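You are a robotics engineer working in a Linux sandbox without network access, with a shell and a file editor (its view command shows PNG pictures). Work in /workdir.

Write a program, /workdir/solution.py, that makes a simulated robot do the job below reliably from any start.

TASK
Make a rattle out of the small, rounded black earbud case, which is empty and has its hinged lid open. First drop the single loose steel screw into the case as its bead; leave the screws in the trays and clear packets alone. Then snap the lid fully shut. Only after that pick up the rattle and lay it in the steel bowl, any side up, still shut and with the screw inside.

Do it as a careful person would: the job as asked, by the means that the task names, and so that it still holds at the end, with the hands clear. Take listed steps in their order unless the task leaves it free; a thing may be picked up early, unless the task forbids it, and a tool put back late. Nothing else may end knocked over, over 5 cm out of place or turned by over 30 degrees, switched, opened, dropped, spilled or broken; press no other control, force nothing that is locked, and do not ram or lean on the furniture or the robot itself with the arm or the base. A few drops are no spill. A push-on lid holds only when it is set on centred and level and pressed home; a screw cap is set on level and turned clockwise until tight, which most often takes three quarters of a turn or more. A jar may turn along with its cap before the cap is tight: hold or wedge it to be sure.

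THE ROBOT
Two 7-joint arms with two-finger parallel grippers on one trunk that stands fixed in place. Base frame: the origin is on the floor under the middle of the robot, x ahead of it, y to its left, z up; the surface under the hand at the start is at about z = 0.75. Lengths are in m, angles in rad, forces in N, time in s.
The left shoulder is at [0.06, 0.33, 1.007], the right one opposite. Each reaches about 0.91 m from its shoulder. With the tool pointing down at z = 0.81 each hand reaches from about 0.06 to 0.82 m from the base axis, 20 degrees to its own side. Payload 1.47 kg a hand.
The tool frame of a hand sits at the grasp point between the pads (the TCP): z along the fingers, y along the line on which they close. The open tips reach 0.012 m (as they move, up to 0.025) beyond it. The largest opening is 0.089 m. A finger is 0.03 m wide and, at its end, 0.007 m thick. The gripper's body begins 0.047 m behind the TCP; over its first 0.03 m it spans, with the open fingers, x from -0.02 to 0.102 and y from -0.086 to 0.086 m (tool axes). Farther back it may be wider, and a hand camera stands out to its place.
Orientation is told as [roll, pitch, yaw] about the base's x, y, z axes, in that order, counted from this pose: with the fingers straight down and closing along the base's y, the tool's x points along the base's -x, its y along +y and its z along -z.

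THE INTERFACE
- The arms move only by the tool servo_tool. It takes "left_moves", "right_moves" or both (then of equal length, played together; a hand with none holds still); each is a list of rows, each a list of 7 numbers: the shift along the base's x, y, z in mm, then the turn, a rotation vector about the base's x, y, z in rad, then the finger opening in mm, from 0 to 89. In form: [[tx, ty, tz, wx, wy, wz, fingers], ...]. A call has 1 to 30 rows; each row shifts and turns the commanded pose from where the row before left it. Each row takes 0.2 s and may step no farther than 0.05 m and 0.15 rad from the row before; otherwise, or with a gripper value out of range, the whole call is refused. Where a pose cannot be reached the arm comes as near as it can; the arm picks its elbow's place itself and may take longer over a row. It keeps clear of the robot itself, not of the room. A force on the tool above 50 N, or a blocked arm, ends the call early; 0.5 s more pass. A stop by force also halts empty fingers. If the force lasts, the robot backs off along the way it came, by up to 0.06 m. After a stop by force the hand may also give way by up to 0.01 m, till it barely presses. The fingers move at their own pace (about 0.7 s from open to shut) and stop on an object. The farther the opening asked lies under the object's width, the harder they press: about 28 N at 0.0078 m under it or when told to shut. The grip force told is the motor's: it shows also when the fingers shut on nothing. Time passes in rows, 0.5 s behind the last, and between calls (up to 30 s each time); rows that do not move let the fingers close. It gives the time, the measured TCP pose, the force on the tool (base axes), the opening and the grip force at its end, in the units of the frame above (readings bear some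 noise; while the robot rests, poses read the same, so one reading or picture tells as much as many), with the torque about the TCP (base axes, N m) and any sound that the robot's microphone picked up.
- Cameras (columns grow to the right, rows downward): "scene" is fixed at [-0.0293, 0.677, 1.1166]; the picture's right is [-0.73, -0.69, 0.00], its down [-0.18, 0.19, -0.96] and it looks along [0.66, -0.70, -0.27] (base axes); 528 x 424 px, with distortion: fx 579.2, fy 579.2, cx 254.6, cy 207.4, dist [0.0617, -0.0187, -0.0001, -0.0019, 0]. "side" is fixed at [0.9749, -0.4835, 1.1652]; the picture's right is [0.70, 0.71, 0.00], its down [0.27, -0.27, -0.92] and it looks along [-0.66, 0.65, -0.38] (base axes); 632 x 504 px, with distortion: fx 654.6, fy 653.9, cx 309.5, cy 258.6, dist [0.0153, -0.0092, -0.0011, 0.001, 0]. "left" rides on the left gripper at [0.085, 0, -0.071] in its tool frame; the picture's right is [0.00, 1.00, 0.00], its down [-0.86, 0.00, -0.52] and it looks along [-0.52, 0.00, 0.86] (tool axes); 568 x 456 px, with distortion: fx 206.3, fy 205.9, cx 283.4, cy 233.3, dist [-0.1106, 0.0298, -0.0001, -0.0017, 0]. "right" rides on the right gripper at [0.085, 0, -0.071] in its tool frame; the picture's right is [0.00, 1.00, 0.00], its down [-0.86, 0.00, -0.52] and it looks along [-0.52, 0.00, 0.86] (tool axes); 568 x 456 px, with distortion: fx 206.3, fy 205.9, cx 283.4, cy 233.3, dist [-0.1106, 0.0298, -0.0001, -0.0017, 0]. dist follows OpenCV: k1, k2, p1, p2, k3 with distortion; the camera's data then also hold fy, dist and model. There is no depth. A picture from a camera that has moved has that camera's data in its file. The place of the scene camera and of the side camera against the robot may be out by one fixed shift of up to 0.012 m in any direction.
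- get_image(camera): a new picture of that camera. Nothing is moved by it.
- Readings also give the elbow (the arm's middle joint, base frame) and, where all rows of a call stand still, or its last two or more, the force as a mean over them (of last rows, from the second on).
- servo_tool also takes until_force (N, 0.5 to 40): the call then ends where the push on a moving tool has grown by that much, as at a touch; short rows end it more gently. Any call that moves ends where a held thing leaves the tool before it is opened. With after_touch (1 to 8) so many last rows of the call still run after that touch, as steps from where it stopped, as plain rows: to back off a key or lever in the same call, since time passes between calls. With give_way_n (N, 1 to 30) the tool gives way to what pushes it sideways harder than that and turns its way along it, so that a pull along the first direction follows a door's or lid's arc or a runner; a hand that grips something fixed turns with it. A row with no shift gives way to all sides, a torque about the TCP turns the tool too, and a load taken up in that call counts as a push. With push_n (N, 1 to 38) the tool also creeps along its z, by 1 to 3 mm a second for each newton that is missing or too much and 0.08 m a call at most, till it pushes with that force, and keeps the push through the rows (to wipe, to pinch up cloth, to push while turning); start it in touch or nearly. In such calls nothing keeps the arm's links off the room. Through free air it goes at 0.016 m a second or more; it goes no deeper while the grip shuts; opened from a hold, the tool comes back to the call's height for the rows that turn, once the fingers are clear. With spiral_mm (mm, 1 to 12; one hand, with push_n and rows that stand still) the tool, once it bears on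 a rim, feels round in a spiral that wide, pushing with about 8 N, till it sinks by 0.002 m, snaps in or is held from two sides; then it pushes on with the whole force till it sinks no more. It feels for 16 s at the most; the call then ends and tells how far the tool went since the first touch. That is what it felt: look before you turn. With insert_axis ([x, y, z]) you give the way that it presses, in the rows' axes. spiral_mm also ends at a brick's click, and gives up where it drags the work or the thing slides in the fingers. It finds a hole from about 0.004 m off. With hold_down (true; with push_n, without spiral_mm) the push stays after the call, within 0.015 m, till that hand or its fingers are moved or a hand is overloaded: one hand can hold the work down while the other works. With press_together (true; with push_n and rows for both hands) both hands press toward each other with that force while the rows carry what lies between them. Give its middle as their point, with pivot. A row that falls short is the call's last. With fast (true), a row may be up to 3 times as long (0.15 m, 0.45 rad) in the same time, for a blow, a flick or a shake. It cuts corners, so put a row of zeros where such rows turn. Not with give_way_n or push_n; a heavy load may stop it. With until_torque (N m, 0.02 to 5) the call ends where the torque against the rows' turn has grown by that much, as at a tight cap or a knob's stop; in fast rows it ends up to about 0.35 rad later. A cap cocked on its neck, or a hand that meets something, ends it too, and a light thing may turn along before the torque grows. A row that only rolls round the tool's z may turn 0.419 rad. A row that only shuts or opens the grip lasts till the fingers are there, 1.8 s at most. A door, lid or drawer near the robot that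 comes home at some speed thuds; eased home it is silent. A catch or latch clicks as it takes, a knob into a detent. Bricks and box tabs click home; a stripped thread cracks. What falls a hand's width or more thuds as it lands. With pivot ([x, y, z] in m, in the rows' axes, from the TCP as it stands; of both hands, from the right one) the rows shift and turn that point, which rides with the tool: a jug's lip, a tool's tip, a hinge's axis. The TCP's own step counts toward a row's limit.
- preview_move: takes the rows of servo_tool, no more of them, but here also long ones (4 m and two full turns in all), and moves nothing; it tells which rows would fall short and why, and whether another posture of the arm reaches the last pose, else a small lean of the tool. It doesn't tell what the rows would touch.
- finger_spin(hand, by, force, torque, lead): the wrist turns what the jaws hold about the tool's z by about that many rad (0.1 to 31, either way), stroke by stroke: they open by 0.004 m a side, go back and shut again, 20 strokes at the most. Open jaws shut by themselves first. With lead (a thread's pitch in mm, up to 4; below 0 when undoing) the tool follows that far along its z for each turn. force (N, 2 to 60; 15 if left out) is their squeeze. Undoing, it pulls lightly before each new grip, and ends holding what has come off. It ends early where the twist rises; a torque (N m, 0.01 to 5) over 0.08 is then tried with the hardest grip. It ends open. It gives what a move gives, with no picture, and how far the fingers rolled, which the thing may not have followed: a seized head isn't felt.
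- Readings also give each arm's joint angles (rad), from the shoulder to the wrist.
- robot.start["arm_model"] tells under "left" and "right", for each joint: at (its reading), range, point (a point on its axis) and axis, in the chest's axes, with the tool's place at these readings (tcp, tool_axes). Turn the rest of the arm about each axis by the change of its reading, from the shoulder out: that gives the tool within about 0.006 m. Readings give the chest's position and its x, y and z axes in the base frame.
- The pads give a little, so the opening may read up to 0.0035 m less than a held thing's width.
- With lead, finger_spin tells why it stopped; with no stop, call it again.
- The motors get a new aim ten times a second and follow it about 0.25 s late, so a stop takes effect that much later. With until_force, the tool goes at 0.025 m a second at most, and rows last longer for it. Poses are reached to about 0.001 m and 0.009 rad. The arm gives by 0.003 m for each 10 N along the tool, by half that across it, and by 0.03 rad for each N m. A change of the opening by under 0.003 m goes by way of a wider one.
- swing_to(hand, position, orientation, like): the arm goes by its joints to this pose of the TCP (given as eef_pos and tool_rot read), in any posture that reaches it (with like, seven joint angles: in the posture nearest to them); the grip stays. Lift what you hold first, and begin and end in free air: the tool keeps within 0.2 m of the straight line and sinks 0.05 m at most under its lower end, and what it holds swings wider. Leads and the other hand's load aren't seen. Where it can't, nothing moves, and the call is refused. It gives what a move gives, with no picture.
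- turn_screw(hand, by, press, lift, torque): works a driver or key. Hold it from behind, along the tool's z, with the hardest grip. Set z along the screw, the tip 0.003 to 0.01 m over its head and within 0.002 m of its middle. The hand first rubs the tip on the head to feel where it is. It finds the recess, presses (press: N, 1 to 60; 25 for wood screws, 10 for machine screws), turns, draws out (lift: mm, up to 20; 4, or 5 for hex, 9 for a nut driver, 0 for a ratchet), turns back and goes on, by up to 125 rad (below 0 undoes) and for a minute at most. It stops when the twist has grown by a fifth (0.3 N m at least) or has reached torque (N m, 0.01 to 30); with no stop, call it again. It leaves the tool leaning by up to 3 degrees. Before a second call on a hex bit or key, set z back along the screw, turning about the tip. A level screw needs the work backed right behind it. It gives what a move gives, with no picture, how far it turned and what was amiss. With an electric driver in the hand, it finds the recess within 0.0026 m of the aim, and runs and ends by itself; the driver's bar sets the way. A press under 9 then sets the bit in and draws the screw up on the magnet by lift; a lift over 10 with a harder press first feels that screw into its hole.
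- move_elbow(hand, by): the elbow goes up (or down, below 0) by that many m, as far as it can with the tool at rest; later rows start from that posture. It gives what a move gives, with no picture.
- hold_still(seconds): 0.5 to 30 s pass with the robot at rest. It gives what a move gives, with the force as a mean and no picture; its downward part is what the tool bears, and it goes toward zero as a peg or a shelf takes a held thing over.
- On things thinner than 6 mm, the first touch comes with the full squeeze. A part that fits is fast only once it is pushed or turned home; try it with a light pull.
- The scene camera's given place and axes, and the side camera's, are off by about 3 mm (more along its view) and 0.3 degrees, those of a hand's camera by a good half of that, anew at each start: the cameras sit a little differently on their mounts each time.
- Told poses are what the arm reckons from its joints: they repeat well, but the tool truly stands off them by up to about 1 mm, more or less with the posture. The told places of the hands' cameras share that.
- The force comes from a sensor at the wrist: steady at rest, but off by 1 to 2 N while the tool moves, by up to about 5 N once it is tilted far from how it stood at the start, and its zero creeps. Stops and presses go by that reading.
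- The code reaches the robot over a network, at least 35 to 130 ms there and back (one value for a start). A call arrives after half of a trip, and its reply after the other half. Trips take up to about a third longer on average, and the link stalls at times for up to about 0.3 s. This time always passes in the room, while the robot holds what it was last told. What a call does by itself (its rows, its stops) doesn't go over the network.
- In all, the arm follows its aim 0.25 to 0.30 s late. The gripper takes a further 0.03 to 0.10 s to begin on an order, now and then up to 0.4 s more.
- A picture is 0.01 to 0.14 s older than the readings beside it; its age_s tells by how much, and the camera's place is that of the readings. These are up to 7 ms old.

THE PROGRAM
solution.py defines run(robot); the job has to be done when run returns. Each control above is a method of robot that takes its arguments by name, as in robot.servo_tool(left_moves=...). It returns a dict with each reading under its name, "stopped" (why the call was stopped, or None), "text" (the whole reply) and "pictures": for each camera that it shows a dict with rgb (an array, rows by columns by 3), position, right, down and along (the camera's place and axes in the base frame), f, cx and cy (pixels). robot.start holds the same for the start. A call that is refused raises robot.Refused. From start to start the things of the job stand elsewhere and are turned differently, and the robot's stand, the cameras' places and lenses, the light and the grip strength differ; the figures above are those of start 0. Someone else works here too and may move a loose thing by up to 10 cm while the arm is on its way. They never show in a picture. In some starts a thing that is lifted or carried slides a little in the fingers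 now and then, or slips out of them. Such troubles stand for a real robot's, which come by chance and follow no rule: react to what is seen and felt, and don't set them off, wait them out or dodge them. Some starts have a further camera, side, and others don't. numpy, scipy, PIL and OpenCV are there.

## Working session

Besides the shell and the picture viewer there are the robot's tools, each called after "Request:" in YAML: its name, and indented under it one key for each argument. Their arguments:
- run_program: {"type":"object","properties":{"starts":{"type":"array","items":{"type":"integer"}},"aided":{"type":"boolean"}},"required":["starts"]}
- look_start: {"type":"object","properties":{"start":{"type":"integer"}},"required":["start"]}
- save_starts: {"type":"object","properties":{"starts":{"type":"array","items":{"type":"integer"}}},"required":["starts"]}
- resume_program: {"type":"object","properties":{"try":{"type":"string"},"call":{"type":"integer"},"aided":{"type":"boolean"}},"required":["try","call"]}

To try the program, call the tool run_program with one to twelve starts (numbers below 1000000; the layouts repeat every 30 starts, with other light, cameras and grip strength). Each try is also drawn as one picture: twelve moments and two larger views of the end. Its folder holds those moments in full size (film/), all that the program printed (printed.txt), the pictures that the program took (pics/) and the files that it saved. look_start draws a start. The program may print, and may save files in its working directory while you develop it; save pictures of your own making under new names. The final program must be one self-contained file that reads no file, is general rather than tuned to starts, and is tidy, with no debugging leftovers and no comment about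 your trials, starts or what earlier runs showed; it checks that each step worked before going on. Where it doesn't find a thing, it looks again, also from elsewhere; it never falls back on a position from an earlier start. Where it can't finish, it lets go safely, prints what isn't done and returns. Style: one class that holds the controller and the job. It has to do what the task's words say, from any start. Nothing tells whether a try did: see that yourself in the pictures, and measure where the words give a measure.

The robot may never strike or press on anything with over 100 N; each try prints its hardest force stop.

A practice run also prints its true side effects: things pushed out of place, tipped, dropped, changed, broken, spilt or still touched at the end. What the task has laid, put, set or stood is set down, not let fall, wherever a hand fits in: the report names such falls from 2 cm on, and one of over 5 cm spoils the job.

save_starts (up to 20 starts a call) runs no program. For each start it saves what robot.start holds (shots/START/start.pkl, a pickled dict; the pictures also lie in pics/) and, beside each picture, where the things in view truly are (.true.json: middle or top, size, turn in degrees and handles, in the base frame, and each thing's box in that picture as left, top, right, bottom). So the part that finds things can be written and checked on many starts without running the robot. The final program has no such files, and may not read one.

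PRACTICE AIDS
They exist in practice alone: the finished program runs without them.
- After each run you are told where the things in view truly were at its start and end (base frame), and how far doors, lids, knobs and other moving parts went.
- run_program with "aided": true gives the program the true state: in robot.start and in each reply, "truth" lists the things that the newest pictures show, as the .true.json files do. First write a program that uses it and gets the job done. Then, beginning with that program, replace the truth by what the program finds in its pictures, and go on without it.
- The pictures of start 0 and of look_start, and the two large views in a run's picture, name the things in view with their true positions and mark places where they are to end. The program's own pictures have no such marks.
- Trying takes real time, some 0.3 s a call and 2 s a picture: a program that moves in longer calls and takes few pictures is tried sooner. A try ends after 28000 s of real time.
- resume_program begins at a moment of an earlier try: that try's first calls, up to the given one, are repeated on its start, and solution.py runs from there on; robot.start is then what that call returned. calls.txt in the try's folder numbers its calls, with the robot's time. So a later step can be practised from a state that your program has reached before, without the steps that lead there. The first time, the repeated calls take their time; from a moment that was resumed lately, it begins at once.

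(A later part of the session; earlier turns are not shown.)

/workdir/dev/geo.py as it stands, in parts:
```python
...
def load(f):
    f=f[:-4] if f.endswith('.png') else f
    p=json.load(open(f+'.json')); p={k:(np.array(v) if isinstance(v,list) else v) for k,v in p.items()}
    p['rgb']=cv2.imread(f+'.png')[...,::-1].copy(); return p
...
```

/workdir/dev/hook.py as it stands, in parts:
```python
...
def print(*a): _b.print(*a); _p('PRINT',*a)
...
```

View /workdir/dev/inside.png

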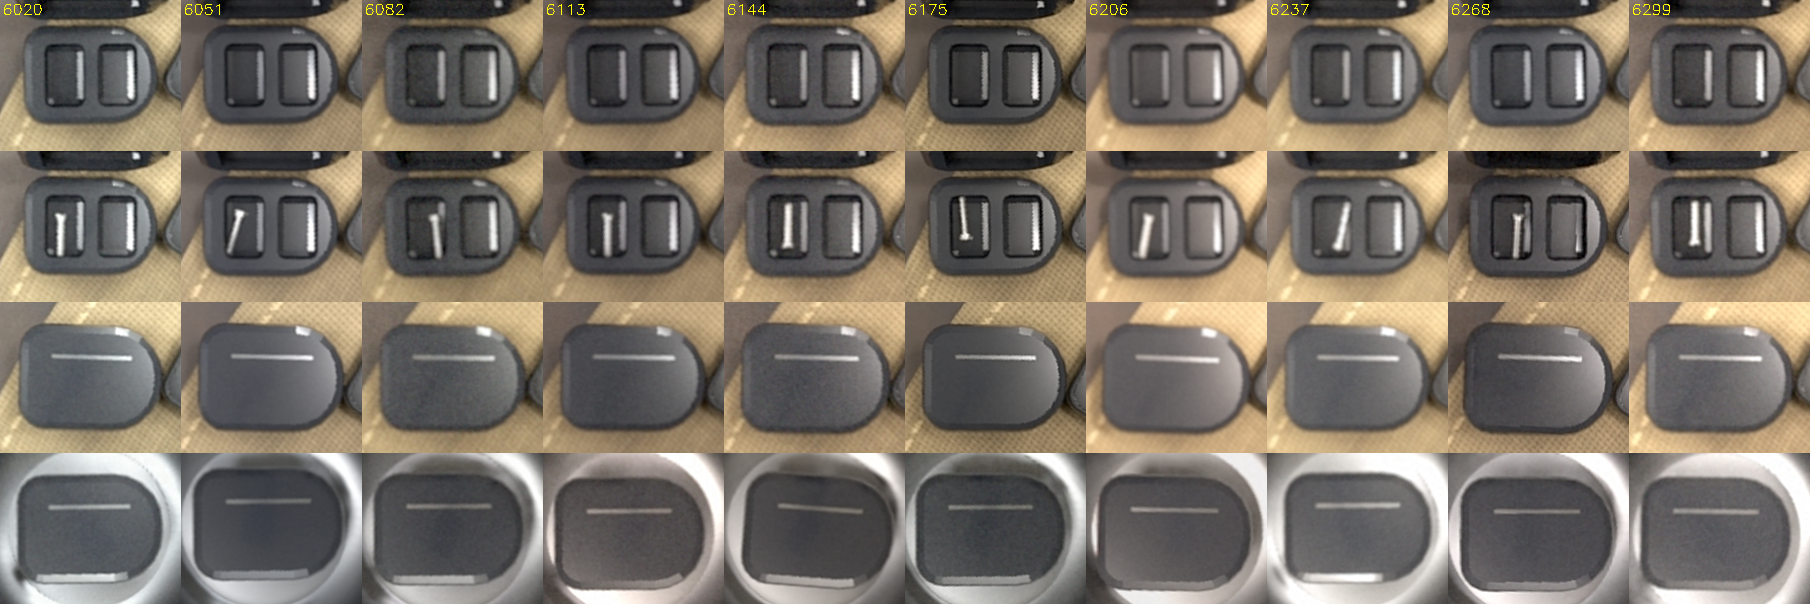

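View /workdir/runs/034_start6206/film.png

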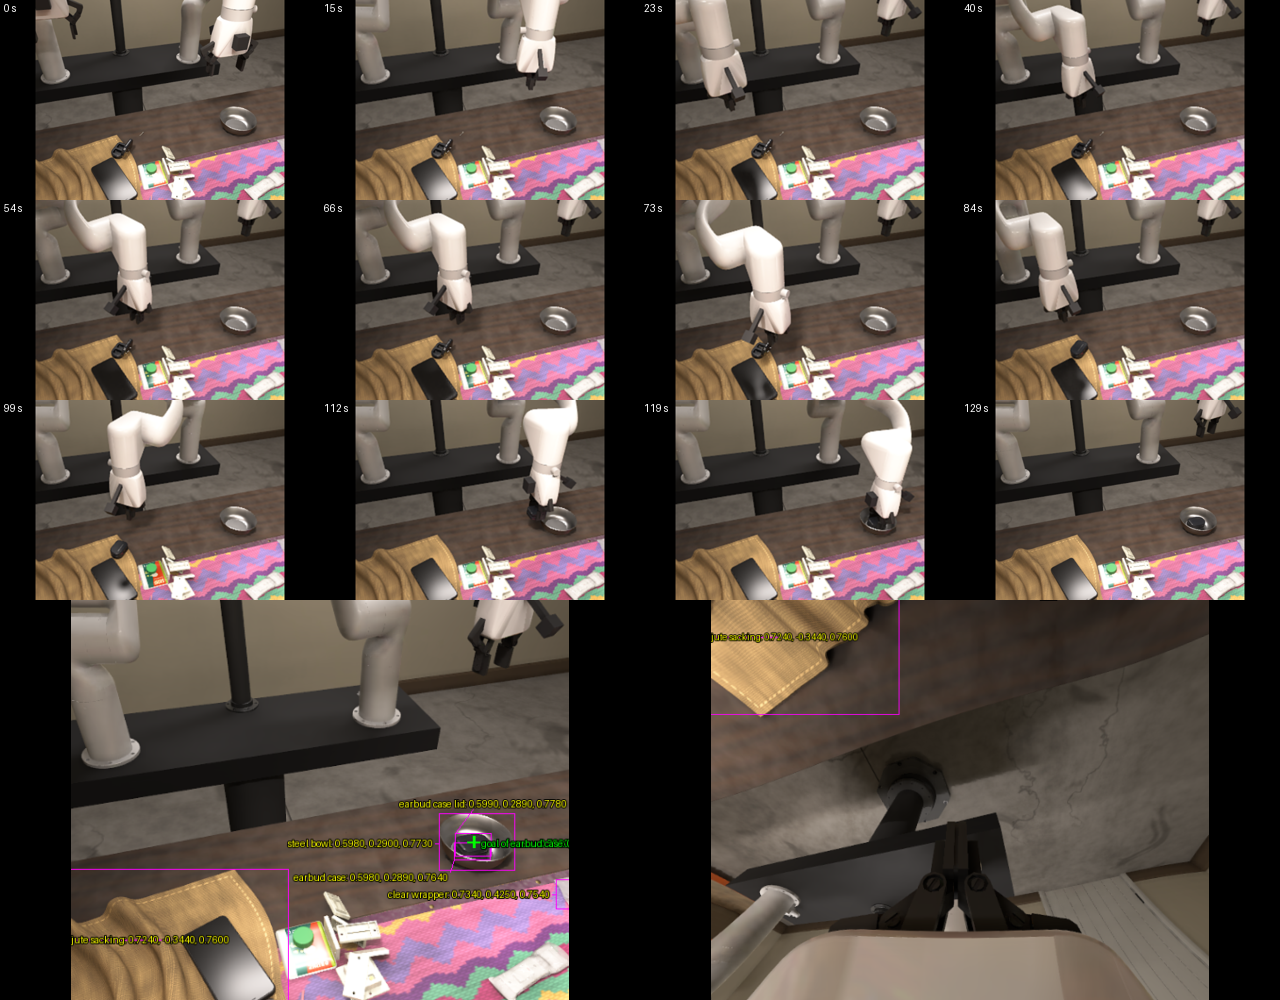

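Request:
run_program:
  starts: [4020,4051,4082,4113,4144,4175,4206,4237,4268,4299]

```text
start 4020: the program ran to its end; ended at 130 s after 72 calls; force stops 0; side effects: none; picture: runs/035_start4020/film.png
truly, at the start (base frame, m): screw middle [0.532, 0.034, 0.752], turned 43.0 degrees; earbud case middle [0.599, -0.117, 0.76], turned -42.0 degrees; earbud case lid middle [0.62, -0.094, 0.789], turned to 100.0 degrees (shut 0.0, open 100.0); steel bowl middle [0.59, 0.33, 0.773], turned 149.0 degrees; blanking plate middle [0.654, 0.024, 0.768], turned 180.0 degrees; blanking plate middle [0.718, 0.035, 0.782], turned -97.0 degrees; blanking plate middle [0.703, 0.027, 0.766], turned 37.0 degrees; blanking plate middle [0.706, 0.0, 0.765], turned -180.0 degrees; black phone middle [0.699, -0.149, 0.759], turned -71.0 degrees; green bottle cap middle [0.691, -0.038, 0.762], turned -90.0 degrees; blanking plate middle [0.742, 0.039, 0.764], turned -97.0 degrees; fennel sachet middle [0.705, -0.039, 0.754], its own corners [[0.664, -0.004, 0.754], [0.664, -0.074, 0.754], [0.745, -0.074, 0.754], [0.745, -0.004, 0.754]], 100% lying open
truly, at the end (base frame, m): screw middle [0.594, 0.323, 0.765], turned -179.0 degrees; earbud case middle [0.589, 0.332, 0.764], turned 91.0 degrees; earbud case lid middle [0.59, 0.332, 0.778], turned to -0.0 degrees (shut 0.0, open 100.0); steel bowl middle [0.59, 0.33, 0.773], turned 149.0 degrees; jute sacking middle [0.723, -0.344, 0.76], its own corners [[0.521, -0.112, 0.753], [0.619, -0.646, 0.752], [0.949, -0.586, 0.754], [0.846, -0.077, 0.754]], 70% lying open; clear wrapper middle [0.734, 0.425, 0.754], its own corners [[0.763, 0.368, 0.752], [0.78, 0.467, 0.752], [0.71, 0.483, 0.755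], [0.685, 0.386, 0.752]], 98% lying open
truly, parts that move: earbud case lid turns from 0 (shut) to 100 (open) degrees: 100 at the start, -0 to 100 on the way, -0 at the end; piano switch rocker turns from 0 (shut) to 10 (open) degrees: 0 at the start, 0 to 0 on the way, 0 at the end; piano switch rocker turns from 0 (shut) to 10 (open) degrees: 0 at the start, 0 to 0 on the way, 0 at the end; piano switch rocker turns from 0 (shut) to 10 (open) degrees: -0 at the start, -0 to -0 on the way, -0 at the end
The rattle lies shut in the bowl.

start 4051: the program ran to its end; ended at 124 s after 68 calls; force stops 0; side effects: none; picture: runs/035_start4051/film.png
truly, at the start (base frame, m): screw middle [0.35, 0.04, 0.752], turned -75.0 degrees; earbud case middle [0.499, -0.067, 0.76], turned -42.0 degrees; earbud case lid middle [0.52, -0.044, 0.789], turned to 100.0 degrees (shut 0.0, open 100.0); steel bowl middle [0.392, 0.191, 0.773], turned 43.0 degrees; blanking plate middle [0.554, 0.074, 0.768], turned 180.0 degrees; blanking plate middle [0.618, 0.085, 0.782], turned -97.0 degrees; blanking plate middle [0.603, 0.077, 0.766], turned 37.0 degrees; blanking plate middle [0.606, 0.05, 0.765], turned -180.0 degrees; green bottle cap middle [0.591, 0.012, 0.762], turned -90.0 degrees; blanking plate middle [0.642, 0.089, 0.764], turned -97.0 degrees; fennel sachet middle [0.605, 0.011, 0.754], its own corners [[0.564, 0.046, 0.754], [0.564, -0.024, 0.754], [0.645, -0.024, 0.754], [0.645, 0.046, 0.754]], 100% lying open; blanking plate middle [0.676, 0.061, 0.774], turned 152.0 degrees; socket insert middle [0.671, 0.072, 0.76], turned 7.0 degrees; black phone middle [0.599, -0.099, 0.759], turned -71.0 degrees; small oil bottle middle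 [0.703, -0.054, 0.765], turned 111.0 degrees; jute sacking middle [0.624, -0.294, 0.76], its own corners [[0.422, -0.065, 0.753], [0.519, -0.596, 0.752], [0.849, -0.536, 0.754], [0.746, -0.027, 0.754]], 70% lying open
truly, at the end (base frame, m): screw middle [0.396, 0.181, 0.765], turned 21.0 degrees; earbud case middle [0.392, 0.19, 0.764], turned 113.0 degrees; earbud case lid middle [0.393, 0.19, 0.778], turned to 0.0 degrees (shut 0.0, open 100.0); steel bowl middle [0.392, 0.191, 0.773], turned 43.0 degrees; clear wrapper middle [0.634, 0.475, 0.754], its own corners [[0.663, 0.418, 0.752], [0.68, 0.517, 0.752], [0.61, 0.533, 0.755], [0.585, 0.436, 0.752]], 98% lying open; jute sacking middle [0.624, -0.294, 0.76], its own corners [[0.421, -0.063, 0.753], [0.519, -0.596, 0.752], [0.849, -0.536, 0.754], [0.746, -0.027, 0.754]], 70% lying open; green card scrap middle [0.61, 0.584, 0.753], its own corners [[0.581, 0.6, 0.753], [0.616, 0.551, 0.753], [0.639, 0.568, 0.752], [0.604, 0.616, 0.754]], 100% lying open; packed screw middle [0.712, 0.324, 0.755], turned -76.0 degrees; wrapped screw packet middle [0.716, 0.324, 0.757], its own corners [[0.734, 0.308, 0.757], [0.725, 0.346, 0.756], [0.697, 0.339, 0.757], [0.707, 0.302, 0.757]], 100% lying open; packed screw middle [0.72, 0.323, 0.755], turned 112.0 degrees
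truly, parts that move: earbud case lid turns from 0 (shut) to 100 (open) degrees: 100 at the start, -0 to 100 on the way, 0 at the end; piano switch rocker turns from 0 (shut) to 10 (open) degrees: 0 at the start, 0 to 0 on the way, 0 at the end
The rattle lies shut in the bowl.

start 4082: the program ran to its end; ended at 132 s after 76 calls; force stops 0; side effects: none; picture: runs/035_start4082/film.png
truly, at the start (base frame, m): screw middle [0.379, 0.029, 0.752], turned 18.0 degrees; earbud case middle [0.549, -0.117, 0.76], turned -42.0 degrees; earbud case lid middle [0.57, -0.094, 0.789], turned to 100.0 degrees (shut 0.0, open 100.0); steel bowl middle [0.482, 0.218, 0.773], turned -146.0 degrees; blanking plate middle [0.604, 0.024, 0.768], turned 180.0 degrees; blanking plate middle [0.668, 0.035, 0.782], turned -97.0 degrees; blanking plate middle [0.653, 0.027, 0.766], turned 37.0 degrees; blanking plate middle [0.656, 0.0, 0.765], turned -180.0 degrees; black phone middle [0.649, -0.149, 0.759], turned -71.0 degrees; blanking plate middle [0.692, 0.039, 0.764], turned -97.0 degrees; green bottle cap middle [0.641, -0.038, 0.762], turned -90.0 degrees; fennel sachet middle [0.655, -0.039, 0.754], its own corners [[0.614, -0.004, 0.754], [0.614, -0.074, 0.754], [0.695, -0.074, 0.754], [0.695, -0.004, 0.754]], 100% lying open; jute sacking middle [0.674, -0.344, 0.76], its own corners [[0.472, -0.115, 0.753], [0.569, -0.646, 0.752], [0.899, -0.586, 0.754], [0.796, -0.077, 0.754]], 70% lying open; blanking plate middle [0.726, 0.011, 0.774], turned 152.0 degrees; socket insert middle [0.721, 0.022, 0.76], turned 7.0 degrees; piano switch rocker middle [0.779, 0.223, 0.771], turned to 0.0 degrees (shut 0.0, open 10.0)
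truly, at the end (base frame, m): screw middle [0.546, 0.218, 0.765], turned 1.0 degrees; earbud case middle [0.546, 0.228, 0.764], turned 92.0 degrees; earbud case lid middle [0.547, 0.228, 0.778], turned to -0.0 degrees (shut 0.0, open 100.0); steel bowl middle [0.545, 0.228, 0.773], turned -144.0 degrees; jute sacking middle [0.673, -0.344, 0.76], its own corners [[0.47, -0.113, 0.753], [0.569, -0.646, 0.752], [0.899, -0.586, 0.754], [0.796, -0.077, 0.754]], 70% lying open; clear wrapper middle [0.684, 0.425, 0.754], its own corners [[0.713, 0.368, 0.752], [0.73, 0.467, 0.752], [0.66, 0.483, 0.755], [0.635, 0.386, 0.752]], 98% lying open
truly, parts that move: earbud case lid turns from 0 (shut) to 100 (open) degrees: 100 at the start, -0 to 100 on the way, -0 at the end; piano switch rocker turns from 0 (shut) to 10 (open) degrees: 0 at the start, 0 to 0 on the way, 0 at the end
The rattle lies shut in the bowl.

start 4113: the program ran to its end; ended at 146 s after 80 calls; force stops 0; side effects: none; picture: runs/035_start4113/film.png
truly, at the start (base frame, m): screw middle [0.58, 0.004, 0.752], turned 98.0 degrees; earbud case middle [0.549, -0.067, 0.76], turned -42.0 degrees; earbud case lid middle [0.57, -0.044, 0.789], turned to 100.0 degrees (shut 0.0, open 100.0); steel bowl middle [0.439, 0.16, 0.773], turned -106.0 degrees; blanking plate middle [0.604, 0.074, 0.768], turned 180.0 degrees; blanking plate middle [0.668, 0.085, 0.782], turned -97.0 degrees; blanking plate middle [0.653, 0.077, 0.766], turned 37.0 degrees; blanking plate middle [0.656, 0.05, 0.765], turned -180.0 degrees; green bottle cap middle [0.641, 0.012, 0.762], turned -90.0 degrees; blanking plate middle [0.692, 0.089, 0.764], turned -97.0 degrees; fennel sachet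 middle [0.655, 0.011, 0.754], its own corners [[0.614, 0.046, 0.754], [0.614, -0.024, 0.754], [0.695, -0.024, 0.754], [0.695, 0.046, 0.754]], 100% lying open; blanking plate middle [0.726, 0.061, 0.774], turned 152.0 degrees; socket insert middle [0.721, 0.072, 0.76], turned 7.0 degrees; black phone middle [0.649, -0.099, 0.759], turned -71.0 degrees; jute sacking middle [0.674, -0.294, 0.76], its own corners [[0.472, -0.065, 0.753], [0.569, -0.596, 0.752], [0.899, -0.536, 0.754], [0.796, -0.027, 0.754]], 70% lying open; piano switch rocker middle [0.779, 0.273, 0.771], turned to 0.0 degrees (shut 0.0, open 10.0)
truly, at the end (base frame, m): screw middle [0.447, 0.148, 0.765], turned -152.0 degrees; earbud case middle [0.438, 0.159, 0.764], turned 115.0 degrees; earbud case lid middle [0.439, 0.16, 0.778], turned to -0.0 degrees (shut 0.0, open 100.0); steel bowl middle [0.439, 0.16, 0.773], turned -106.0 degrees; clear wrapper middle [0.684, 0.475, 0.754], its own corners [[0.713, 0.418, 0.752], [0.73, 0.517, 0.752], [0.66, 0.533, 0.755], [0.635, 0.436, 0.752]], 98% lying open; jute sacking middle [0.673, -0.294, 0.76], its own corners [[0.471, -0.062, 0.753], [0.569, -0.596, 0.752], [0.899, -0.536, 0.754], [0.796, -0.027, 0.754]], 70% lying open; green card scrap middle [0.66, 0.584, 0.753], its own corners [[0.631, 0.6, 0.753], [0.666, 0.551, 0.753], [0.689, 0.568, 0.752], [0.654, 0.616, 0.754]], 100% lying open
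truly, parts that move: earbud case lid turns from 0 (shut) to 100 (open) degrees: 100 at the start, -0 to 100 on the way, -0 at the end; piano switch rocker turns from 0 (shut) to 10 (open) degrees: 0 at the start, 0 to 0 on the way, 0 at the end
The case did not come up with the fingers.
The rattle lies shut in the bowl.

start 4144: the program ran to its end; ended at 122 s after 68 calls; force stops 0; side effects: none; picture: runs/035_start4144/film.png
truly, at the start (base frame, m): screw middle [0.442, 0.001, 0.752], turned -125.0 degrees; earbud case middle [0.549, -0.117, 0.76], turned -42.0 degrees; earbud case lid middle [0.57, -0.094, 0.789], turned to 100.0 degrees (shut 0.0, open 100.0); steel bowl middle [0.431, 0.157, 0.773], turned 179.0 degrees; jute sacking middle [0.674, -0.344, 0.76], its own corners [[0.472, -0.115, 0.753], [0.569, -0.646, 0.752], [0.899, -0.586, 0.754], [0.796, -0.077, 0.754]], 70% lying open; black phone middle [0.649, -0.149, 0.759], turned -71.0 degrees; blanking plate middle [0.604, 0.024, 0.768], turned 180.0 degrees; blanking plate middle [0.668, 0.035, 0.782], turned -97.0 degrees; blanking plate middle [0.653, 0.027, 0.766], turned 37.0 degrees; blanking plate middle [0.656, 0.0, 0.765], turned -180.0 degrees; green bottle cap middle [0.641, -0.038, 0.762], turned -90.0 degrees; fennel sachet middle [0.655, -0.039, 0.754], its own corners [[0.614, -0.004, 0.754], [0.614, -0.074, 0.754], [0.695, -0.074, 0.754], [0.695, -0.004, 0.754]], 100% lying open; small oil bottle middle [0.753, -0.104, 0.765], turned 111.0 degrees; blanking plate middle [0.692, 0.039, 0.764], turned -97.0 degrees
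truly, at the end (base frame, m): screw middle [0.434, 0.149, 0.765], turned 31.0 degrees; earbud case middle [0.431, 0.157, 0.764], turned 114.0 degrees; earbud case lid middle [0.432, 0.157, 0.778], turned to -0.0 degrees (shut 0.0, open 100.0); steel bowl middle [0.431, 0.157, 0.773], turned 179.0 degrees; jute sacking middle [0.673, -0.344, 0.76], its own corners [[0.471, -0.112, 0.753], [0.569, -0.646, 0.752], [0.899, -0.586, 0.754], [0.796, -0.077, 0.754]], 70% lying open; green card scrap middle [0.66, 0.534, 0.753], its own corners [[0.631, 0.55, 0.753], [0.666, 0.501, 0.753], [0.689, 0.518, 0.752], [0.654, 0.566, 0.754]], 100% lying open; clear wrapper middle [0.684, 0.425, 0.754], its own corners [[0.713, 0.368, 0.752], [0.73, 0.467, 0.752], [0.66, 0.483, 0.755], [0.635, 0.386, 0.752]], 98% lying open
truly, parts that move: earbud case lid turns from 0 (shut) to 100 (open) degrees: 100 at the start, -0 to 100 on the way, -0 at the end; piano switch rocker turns from 0 (shut) to 10 (open) degrees: 0 at the start, 0 to 0 on the way, 0 at the end
The rattle lies shut in the bowl.

start 4175: the program ran to its end; ended at 130 s after 72 calls; force stops 0; side effects: none; picture: runs/035_start4175/film.png
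truly, at the start (base frame, m): screw middle [0.35, 0.082, 0.752], turned -8.0 degrees; earbud case middle [0.499, -0.167, 0.76], turned -42.0 degrees; earbud case lid middle [0.52, -0.144, 0.789], turned to 100.0 degrees (shut 0.0, open 100.0); steel bowl middle [0.445, 0.21, 0.773], turned -86.0 degrees; blanking plate middle [0.554, -0.026, 0.768], turned 180.0 degrees; blanking plate middle [0.618, -0.015, 0.782], turned -97.0 degrees; blanking plate middle [0.603, -0.023, 0.766], turned 37.0 degrees; blanking plate middle [0.606, -0.05, 0.765], turned -180.0 degrees; blanking plate middle [0.642, -0.011, 0.764], turned -97.0 degrees; green bottle cap middle [0.591, -0.088, 0.762], turned -90.0 degrees; fennel sachet middle [0.605, -0.089, 0.754], its own corners [[0.564, -0.054, 0.754], [0.564, -0.124, 0.754], [0.645, -0.124, 0.754], [0.645, -0.054, 0.754]], 100% lying open; blanking plate middle [0.676, -0.039, 0.774], turned 152.0 degrees; socket insert middle [0.671, -0.028, 0.76], turned 7.0 degrees; piano switch rocker middle [0.729, 0.173, 0.771], turned to 0.0 degrees (shut 0.0, open 10.0); wrapped piano switch middle [0.729, 0.173, 0.761], turned 105.0 degrees; clear switch sleeve middle [0.724, 0.192, 0.761], its own corners [[0.76, 0.141, 0.762], [0.728, 0.256, 0.759], [0.689, 0.246, 0.759], [0.719, 0.129, 0.762]], 83% lying open
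truly, at the end (base frame, m): screw middle [0.437, 0.139, 0.765], turned 11.0 degrees; earbud case middle [0.436, 0.149, 0.764], turned 102.0 degrees; earbud case lid middle [0.436, 0.149, 0.778], turned to -0.0 degrees (shut 0.0, open 100.0); steel bowl middle [0.435, 0.149, 0.773], turned -87.0 degrees; green card scrap middle [0.61, 0.484, 0.753], its own corners [[0.581, 0.5, 0.753], [0.616, 0.451, 0.753], [0.639, 0.468, 0.752], [0.604, 0.516, 0.754]], 100% lying open; jute sacking middle [0.624, -0.394, 0.76], its own corners [[0.421, -0.163, 0.753], [0.518, -0.696, 0.752], [0.849, -0.636, 0.754], [0.746, -0.127, 0.754]], 70% lying open; clear wrapper middle [0.634, 0.375, 0.754], its own corners [[0.663, 0.318, 0.752], [0.68, 0.417, 0.752], [0.61, 0.433, 0.755], [0.585, 0.336, 0.752]], 98% lying open; black phone middle [0.6, -0.2, 0.759], turned -70.0 degrees; clear wrapper middle [0.698, 0.561, 0.755], its own corners [[0.652, 0.536, 0.752], [0.726, 0.518, 0.764], [0.745, 0.582, 0.752], [0.667, 0.605, 0.754]], 95% lying open
truly, parts that move: earbud case lid turns from 0 (shut) to 100 (open) degrees: 100 at the start, -0 to 100 on the way, -0 at the end; piano switch rocker turns from 0 (shut) to 10 (open) degrees: 0 at the start, 0 to 0 on the way, 0 at the end
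The rattle lies shut in the bowl.

start 4206: the program ran to its end; ended at 116 s after 68 calls; force stops 0; side effects: none; picture: runs/035_start4206/film.png
truly, at the start (base frame, m): screw middle [0.394, -0.306, 0.752], turned 65.0 degrees; earbud case middle [0.549, -0.167, 0.76], turned -42.0 degrees; earbud case lid middle [0.57, -0.144, 0.789], turned to 100.0 degrees (shut 0.0, open 100.0); steel bowl middle [0.554, 0.101, 0.773], turned -26.0 degrees; blanking plate middle [0.604, -0.026, 0.768], turned 180.0 degrees; blanking plate middle [0.668, -0.015, 0.782], turned -97.0 degrees; blanking plate middle [0.653, -0.023, 0.766], turned 37.0 degrees; blanking plate middle [0.656, -0.05, 0.765], turned -180.0 degrees; green bottle cap middle [0.641, -0.088, 0.762], turned -90.0 degrees; blanking plate middle [0.692, -0.011, 0.764], turned -97.0 degrees; fennel sachet middle [0.655, -0.089, 0.754], its own corners [[0.614, -0.054, 0.754], [0.614, -0.124, 0.754], [0.695, -0.124, 0.754], [0.695, -0.054, 0.754]], 100% lying open; blanking plate middle [0.726, -0.039, 0.774], turned 152.0 degrees; socket insert middle [0.721, -0.028, 0.76], turned 7.0 degrees; black phone middle [0.649, -0.199, 0.759], turned -71.0 degrees; piano switch rocker middle [0.779, 0.173, 0.771], turned to 0.0 degrees (shut 0.0, open 10.0); wrapped piano switch middle [0.779, 0.173, 0.761], turned 105.0 degrees
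truly, at the end (base frame, m): screw middle [0.557, 0.093, 0.765], turned -152.0 degrees; earbud case middle [0.555, 0.101, 0.764], turned 89.0 degrees; earbud case lid middle [0.556, 0.101, 0.778], turned to -0.0 degrees (shut 0.0, open 100.0); steel bowl middle [0.554, 0.101, 0.773], turned -26.0 degrees; green card scrap middle [0.66, 0.484, 0.753], its own corners [[0.631, 0.5, 0.753], [0.666, 0.451, 0.753], [0.689, 0.468, 0.752], [0.654, 0.516, 0.754]], 100% lying open; jute sacking middle [0.673, -0.394, 0.76], its own corners [[0.47, -0.162, 0.753], [0.569, -0.696, 0.752], [0.899, -0.636, 0.754], [0.796, -0.127, 0.754]], 70% lying open; clear wrapper middle [0.684, 0.375, 0.754], its own corners [[0.713, 0.318, 0.752], [0.73, 0.417, 0.752], [0.66, 0.433, 0.755], [0.635, 0.336, 0.752]], 98% lying open; black phone middle [0.65, -0.2, 0.759], turned -70.0 degrees
truly, parts that move: earbud case lid turns from 0 (shut) to 100 (open) degrees: 100 at the start, -0 to 100 on the way, -0 at the end; piano switch rocker turns from 0 (shut) to 10 (open) degrees: 0 at the start, 0 to 0 on the way, 0 at the end
The rattle lies shut in the bowl.

start 4237: the program ran to its end; ended at 157 s after 87 calls; force stops 0; side effects: cover was pushed out of place; cover was pushed out of place; cover was pushed out of place; cover was pushed out of place; picture: runs/035_start4237/film.png
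truly, at the start (base frame, m): screw middle [0.465, 0.048, 0.752], turned 177.0 degrees; earbud case middle [0.499, -0.117, 0.76], turned -42.0 degrees; earbud case lid middle [0.52, -0.094, 0.789], turned to 100.0 degrees (shut 0.0, open 100.0); steel bowl middle [0.501, 0.288, 0.773], turned 126.0 degrees; blanking plate middle [0.554, 0.024, 0.768], turned 180.0 degrees; blanking plate middle [0.618, 0.035, 0.782], turned -97.0 degrees; blanking plate middle [0.603, 0.027, 0.766], turned 37.0 degrees; blanking plate middle [0.606, 0.0, 0.765], turned -180.0 degrees; black phone middle [0.599, -0.149, 0.759], turned -71.0 degrees; blanking plate middle [0.642, 0.039, 0.764], turned -97.0 degrees; green bottle cap middle [0.591, -0.038, 0.762], turned -90.0 degrees; fennel sachet middle [0.605, -0.039, 0.754], its own corners [[0.564, -0.004, 0.754], [0.564, -0.074, 0.754], [0.645, -0.074, 0.754], [0.645, -0.004, 0.754]], 100% lying open; blanking plate middle [0.676, 0.011, 0.774], turned 152.0 degrees; jute sacking middle [0.624, -0.344, 0.76], its own corners [[0.422, -0.115, 0.753], [0.519, -0.646, 0.752], [0.849, -0.586, 0.754], [0.746, -0.077, 0.754]], 70% lying open; socket insert middle [0.671, 0.022, 0.76], turned 7.0 degrees; piano switch rocker middle [0.729, 0.223, 0.771], turned to 0.0 degrees (shut 0.0, open 10.0)
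truly, at the end (base frame, m): screw middle [0.5, 0.278, 0.767], turned 57.0 degrees; earbud case middle [0.494, 0.289, 0.778], turned 91.0 degrees; earbud case lid middle [0.508, 0.289, 0.777], turned to -0.0 degrees (shut 0.0, open 100.0); steel bowl middle [0.501, 0.288, 0.773], turned 126.0 degrees; jute sacking middle [0.623, -0.344, 0.76], its own corners [[0.42, -0.112, 0.753], [0.519, -0.646, 0.752], [0.849, -0.586, 0.754], [0.746, -0.077, 0.754]], 70% lying open; clear wrapper middle [0.634, 0.425, 0.754], its own corners [[0.663, 0.368, 0.752], [0.68, 0.467, 0.752], [0.61, 0.483, 0.755], [0.585, 0.386, 0.752]], 98% lying open; green card scrap middle [0.61, 0.534, 0.753], its own corners [[0.581, 0.55, 0.753], [0.616, 0.501, 0.753], [0.639, 0.518, 0.752], [0.604, 0.566, 0.754]], 100% lying open; black phone middle [0.6, -0.149, 0.759], turned -71.0 degrees
truly, parts that move: earbud case lid turns from 0 (shut) to 100 (open) degrees: 100 at the start, -0 to 100 on the way, -0 at the end; piano switch rocker turns from 0 (shut) to 10 (open) degrees: 0 at the start, 0 to 0 on the way, 0 at the end
The case slipped out of the fingers.
The rattle lies shut in the bowl.

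start 4268: the program ran to its end; ended at 120 s after 68 calls; force stops 0; side effects: none; picture: runs/035_start4268/film.png
truly, at the start (base frame, m): screw middle [0.418, -0.042, 0.752], turned 180.0 degrees; earbud case middle [0.499, -0.167, 0.76], turned -42.0 degrees; earbud case lid middle [0.52, -0.144, 0.789], turned to 100.0 degrees (shut 0.0, open 100.0); steel bowl middle [0.453, 0.189, 0.773], turned 140.0 degrees; blanking plate middle [0.554, -0.026, 0.768], turned 180.0 degrees; blanking plate middle [0.618, -0.015, 0.782], turned -97.0 degrees; blanking plate middle [0.603, -0.023, 0.766], turned 37.0 degrees; black phone middle [0.599, -0.199, 0.759], turned -71.0 degrees; blanking plate middle [0.606, -0.05, 0.765], turned -180.0 degrees; green bottle cap middle [0.591, -0.088, 0.762], turned -90.0 degrees; blanking plate middle [0.642, -0.011, 0.764], turned -97.0 degrees; fennel sachet middle [0.605, -0.089, 0.754], its own corners [[0.564, -0.054, 0.754], [0.564, -0.124, 0.754], [0.645, -0.124, 0.754], [0.645, -0.054, 0.754]], 100% lying open; jute sacking middle [0.624, -0.394, 0.76], its own corners [[0.422, -0.165, 0.753], [0.518, -0.696, 0.752], [0.849, -0.636, 0.754], [0.746, -0.127, 0.754]], 70% lying open; blanking plate middle [0.676, -0.039, 0.774], turned 152.0 degrees; socket insert middle [0.671, -0.028, 0.76], turned 7.0 degrees
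truly, at the end (base frame, m): screw middle [0.451, 0.181, 0.765], turned 179.0 degrees; earbud case middle [0.453, 0.191, 0.764], turned 98.0 degrees; earbud case lid middle [0.454, 0.192, 0.778], turned to 0.0 degrees (shut 0.0, open 100.0); steel bowl middle [0.453, 0.189, 0.773], turned 140.0 degrees; green card scrap middle [0.61, 0.484, 0.753], its own corners [[0.581, 0.5, 0.753], [0.616, 0.451, 0.753], [0.639, 0.468, 0.752], [0.604, 0.516, 0.754]], 100% lying open; jute sacking middle [0.623, -0.394, 0.76], its own corners [[0.421, -0.163, 0.753], [0.518, -0.696, 0.752], [0.849, -0.636, 0.754], [0.746, -0.127, 0.754]], 70% lying open; clear wrapper middle [0.634, 0.375, 0.754], its own corners [[0.663, 0.318, 0.752], [0.68, 0.417, 0.752], [0.61, 0.433, 0.755], [0.585, 0.336, 0.752]], 98% lying open; black phone middle [0.6, -0.2, 0.759], turned -70.0 degrees; clear wrapper middle [0.698, 0.561, 0.755], its own corners [[0.652, 0.536, 0.752], [0.726, 0.518, 0.764], [0.745, 0.582, 0.752], [0.667, 0.605, 0.754]], 95% lying open
truly, parts that move: earbud case lid turns from 0 (shut) to 100 (open) degrees: 100 at the start, -0 to 100 on the way, 0 at the end; piano switch rocker turns from 0 (shut) to 10 (open) degrees: 0 at the start, 0 to 0 on the way, 0 at the end
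The rattle lies shut in the bowl.

start 4299: the program ran to its end; ended at 125 s after 72 calls; force stops 0; side effects: none; picture: runs/035_start4299/film.png
truly, at the start (base frame, m): screw middle [0.441, -0.189, 0.752], turned -10.0 degrees; earbud case middle [0.549, -0.117, 0.76], turned -42.0 degrees; earbud case lid middle [0.57, -0.094, 0.789], turned to 100.0 degrees (shut 0.0, open 100.0); steel bowl middle [0.552, 0.264, 0.773], turned -71.0 degrees; blanking plate middle [0.604, 0.024, 0.768], turned 180.0 degrees; blanking plate middle [0.668, 0.035, 0.782], turned -97.0 degrees; blanking plate middle [0.653, 0.027, 0.766], turned 37.0 degrees; blanking plate middle [0.656, 0.0, 0.765], turned -180.0 degrees; green bottle cap middle [0.641, -0.038, 0.762], turned -90.0 degrees; blanking plate middle [0.692, 0.039, 0.764], turned -97.0 degrees; fennel sachet middle [0.655, -0.039, 0.754], its own corners [[0.614, -0.004, 0.754], [0.614, -0.074, 0.754], [0.695, -0.074, 0.754], [0.695, -0.004, 0.754]], 100% lying open; blanking plate middle [0.726, 0.011, 0.774], turned 152.0 degrees; socket insert middle [0.721, 0.022, 0.76], turned 7.0 degrees; black phone middle [0.649, -0.149, 0.759], turned -71.0 degrees; piano switch rocker middle [0.779, 0.223, 0.771], turned to 0.0 degrees (shut 0.0, open 10.0); wrapped piano switch middle [0.779, 0.223, 0.761], turned 105.0 degrees
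truly, at the end (base frame, m): screw middle [0.553, 0.258, 0.765], turned 10.0 degrees; earbud case middle [0.551, 0.265, 0.764], turned 89.0 degrees; earbud case lid middle [0.552, 0.265, 0.778], turned to -0.0 degrees (shut 0.0, open 100.0); steel bowl middle [0.552, 0.264, 0.773], turned -71.0 degrees; jute sacking middle [0.673, -0.344, 0.76], its own corners [[0.471, -0.113, 0.753], [0.569, -0.646, 0.752], [0.899, -0.586, 0.754], [0.796, -0.077, 0.754]], 70% lying open; green card scrap middle [0.66, 0.534, 0.753], its own corners [[0.631, 0.55, 0.753], [0.666, 0.501, 0.753], [0.689, 0.518, 0.752], [0.654, 0.566, 0.754]], 100% lying open; clear wrapper middle [0.684, 0.425, 0.754], its own corners [[0.713, 0.368, 0.752], [0.73, 0.467, 0.752], [0.66, 0.483, 0.755], [0.635, 0.386, 0.752]], 98% lying open
truly, parts that move: earbud case lid turns from 0 (shut) to 100 (open) degrees: 100 at the start, -0 to 100 on the way, -0 at the end; piano switch rocker turns from 0 (shut) to 10 (open) degrees: 0 at the start, 0 to 0 on the way, 0 at the end
The rattle lies shut in the bowl.
```

```bash
cd /workdir; tail -40 runs/035_start4237/calls.txt | tr '\n' ';'; python - <<'E'
from PIL import Image, ImageDraw
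import glob,json
fs=[f for f in sorted(glob.glob('runs/035_start4237/pics/*.png')) if '000_' not in f]
print([f[-13:-4] for f in fs])
ims=[]
for f in fs[-8:]:
    j=json.load(open(f[:-3]+'json'))
    print(f[-13:],[round(x,3) for x in j['position']],[round(x,2) for x in j['right']])
    im=Image.open(f).convert('RGB').crop((60,0,508,360))
    ImageDraw.Draw(im).text((4,4),f[-13:],fill=(255,255,0))
    ims.append(im)
W=4
s=Image.new('RGB',(448*W,360*((len(ims)+W-1)//W)))
for i,im in enumerate(ims): s.paste(im,(448*(i%W),360*(i//W)))
s.save('dev/s4237.png')
E
```

```text
48 90.3 s get_image;49 92.0 s servo_tool;50 94.6 s servo_tool;51 96.4 s servo_tool;52 96.6 s get_image;53 100.3 s servo_tool;54 100.4 s get_image;55 105.1 s servo_tool;56 105.2 s get_image;57 107.1 s servo_tool;58 108.2 s servo_tool;59 110.5 s servo_tool;60 112.3 s servo_tool;61 114.1 s servo_tool;62 117.2 s servo_tool;63 117.3 s get_image;64 120.0 s servo_tool;65 120.1 s get_image;66 122.1 s servo_tool;67 122.2 s get_image;68 124.9 s servo_tool;69 125.1 s get_image;70 127.3 s servo_tool;71 127.4 s get_image;72 129.3 s servo_tool;73 130.3 s servo_tool;74 132.4 s servo_tool;75 133.7 s servo_tool;76 135.5 s servo_tool;77 140.2 s servo_tool;78 140.3 s get_image;79 141.6 s servo_tool;80 142.4 s servo_tool;81 147.0 s servo_tool;82 148.0 s servo_tool;83 149.7 s servo_tool;84 153.0 s servo_tool;85 153.1 s get_image;86 154.8 s servo_tool;87 156.6 s servo_tool;['/008_left', '/011_left', '016_right', '019_right', '021_right', '024_right', '026_right', '037_right', '045_right', '048_right', '050_right', '062_right', '/067_left', '/069_left', '/072_left', '/080_left', '/083_left', '/085_left', '/087_left', '/090_left', '/098_left', '/106_left']
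/072_left.png [0.5, -0.117, 0.927] [-0.72, -0.7, 0.0]
/080_left.png [0.567, 0.127, 0.927] [0.61, -0.79, -0.0]
/083_left.png [0.498, 0.073, 0.926] [-0.51, -0.86, 0.0]
/085_left.png [0.504, 0.032, 0.925] [-0.55, -0.83, -0.0]
/087_left.png [0.5, 0.288, 0.926] [-0.1, -0.99, 0.01]
/090_left.png [0.506, 0.031, 0.926] [-0.55, -0.83, -0.0]
/098_left.png [0.501, 0.287, 0.927] [1.0, 0.02, 0.0]
/106_left.png [0.5, 0.286, 0.927] [-0.1, -0.99, 0.0]
```

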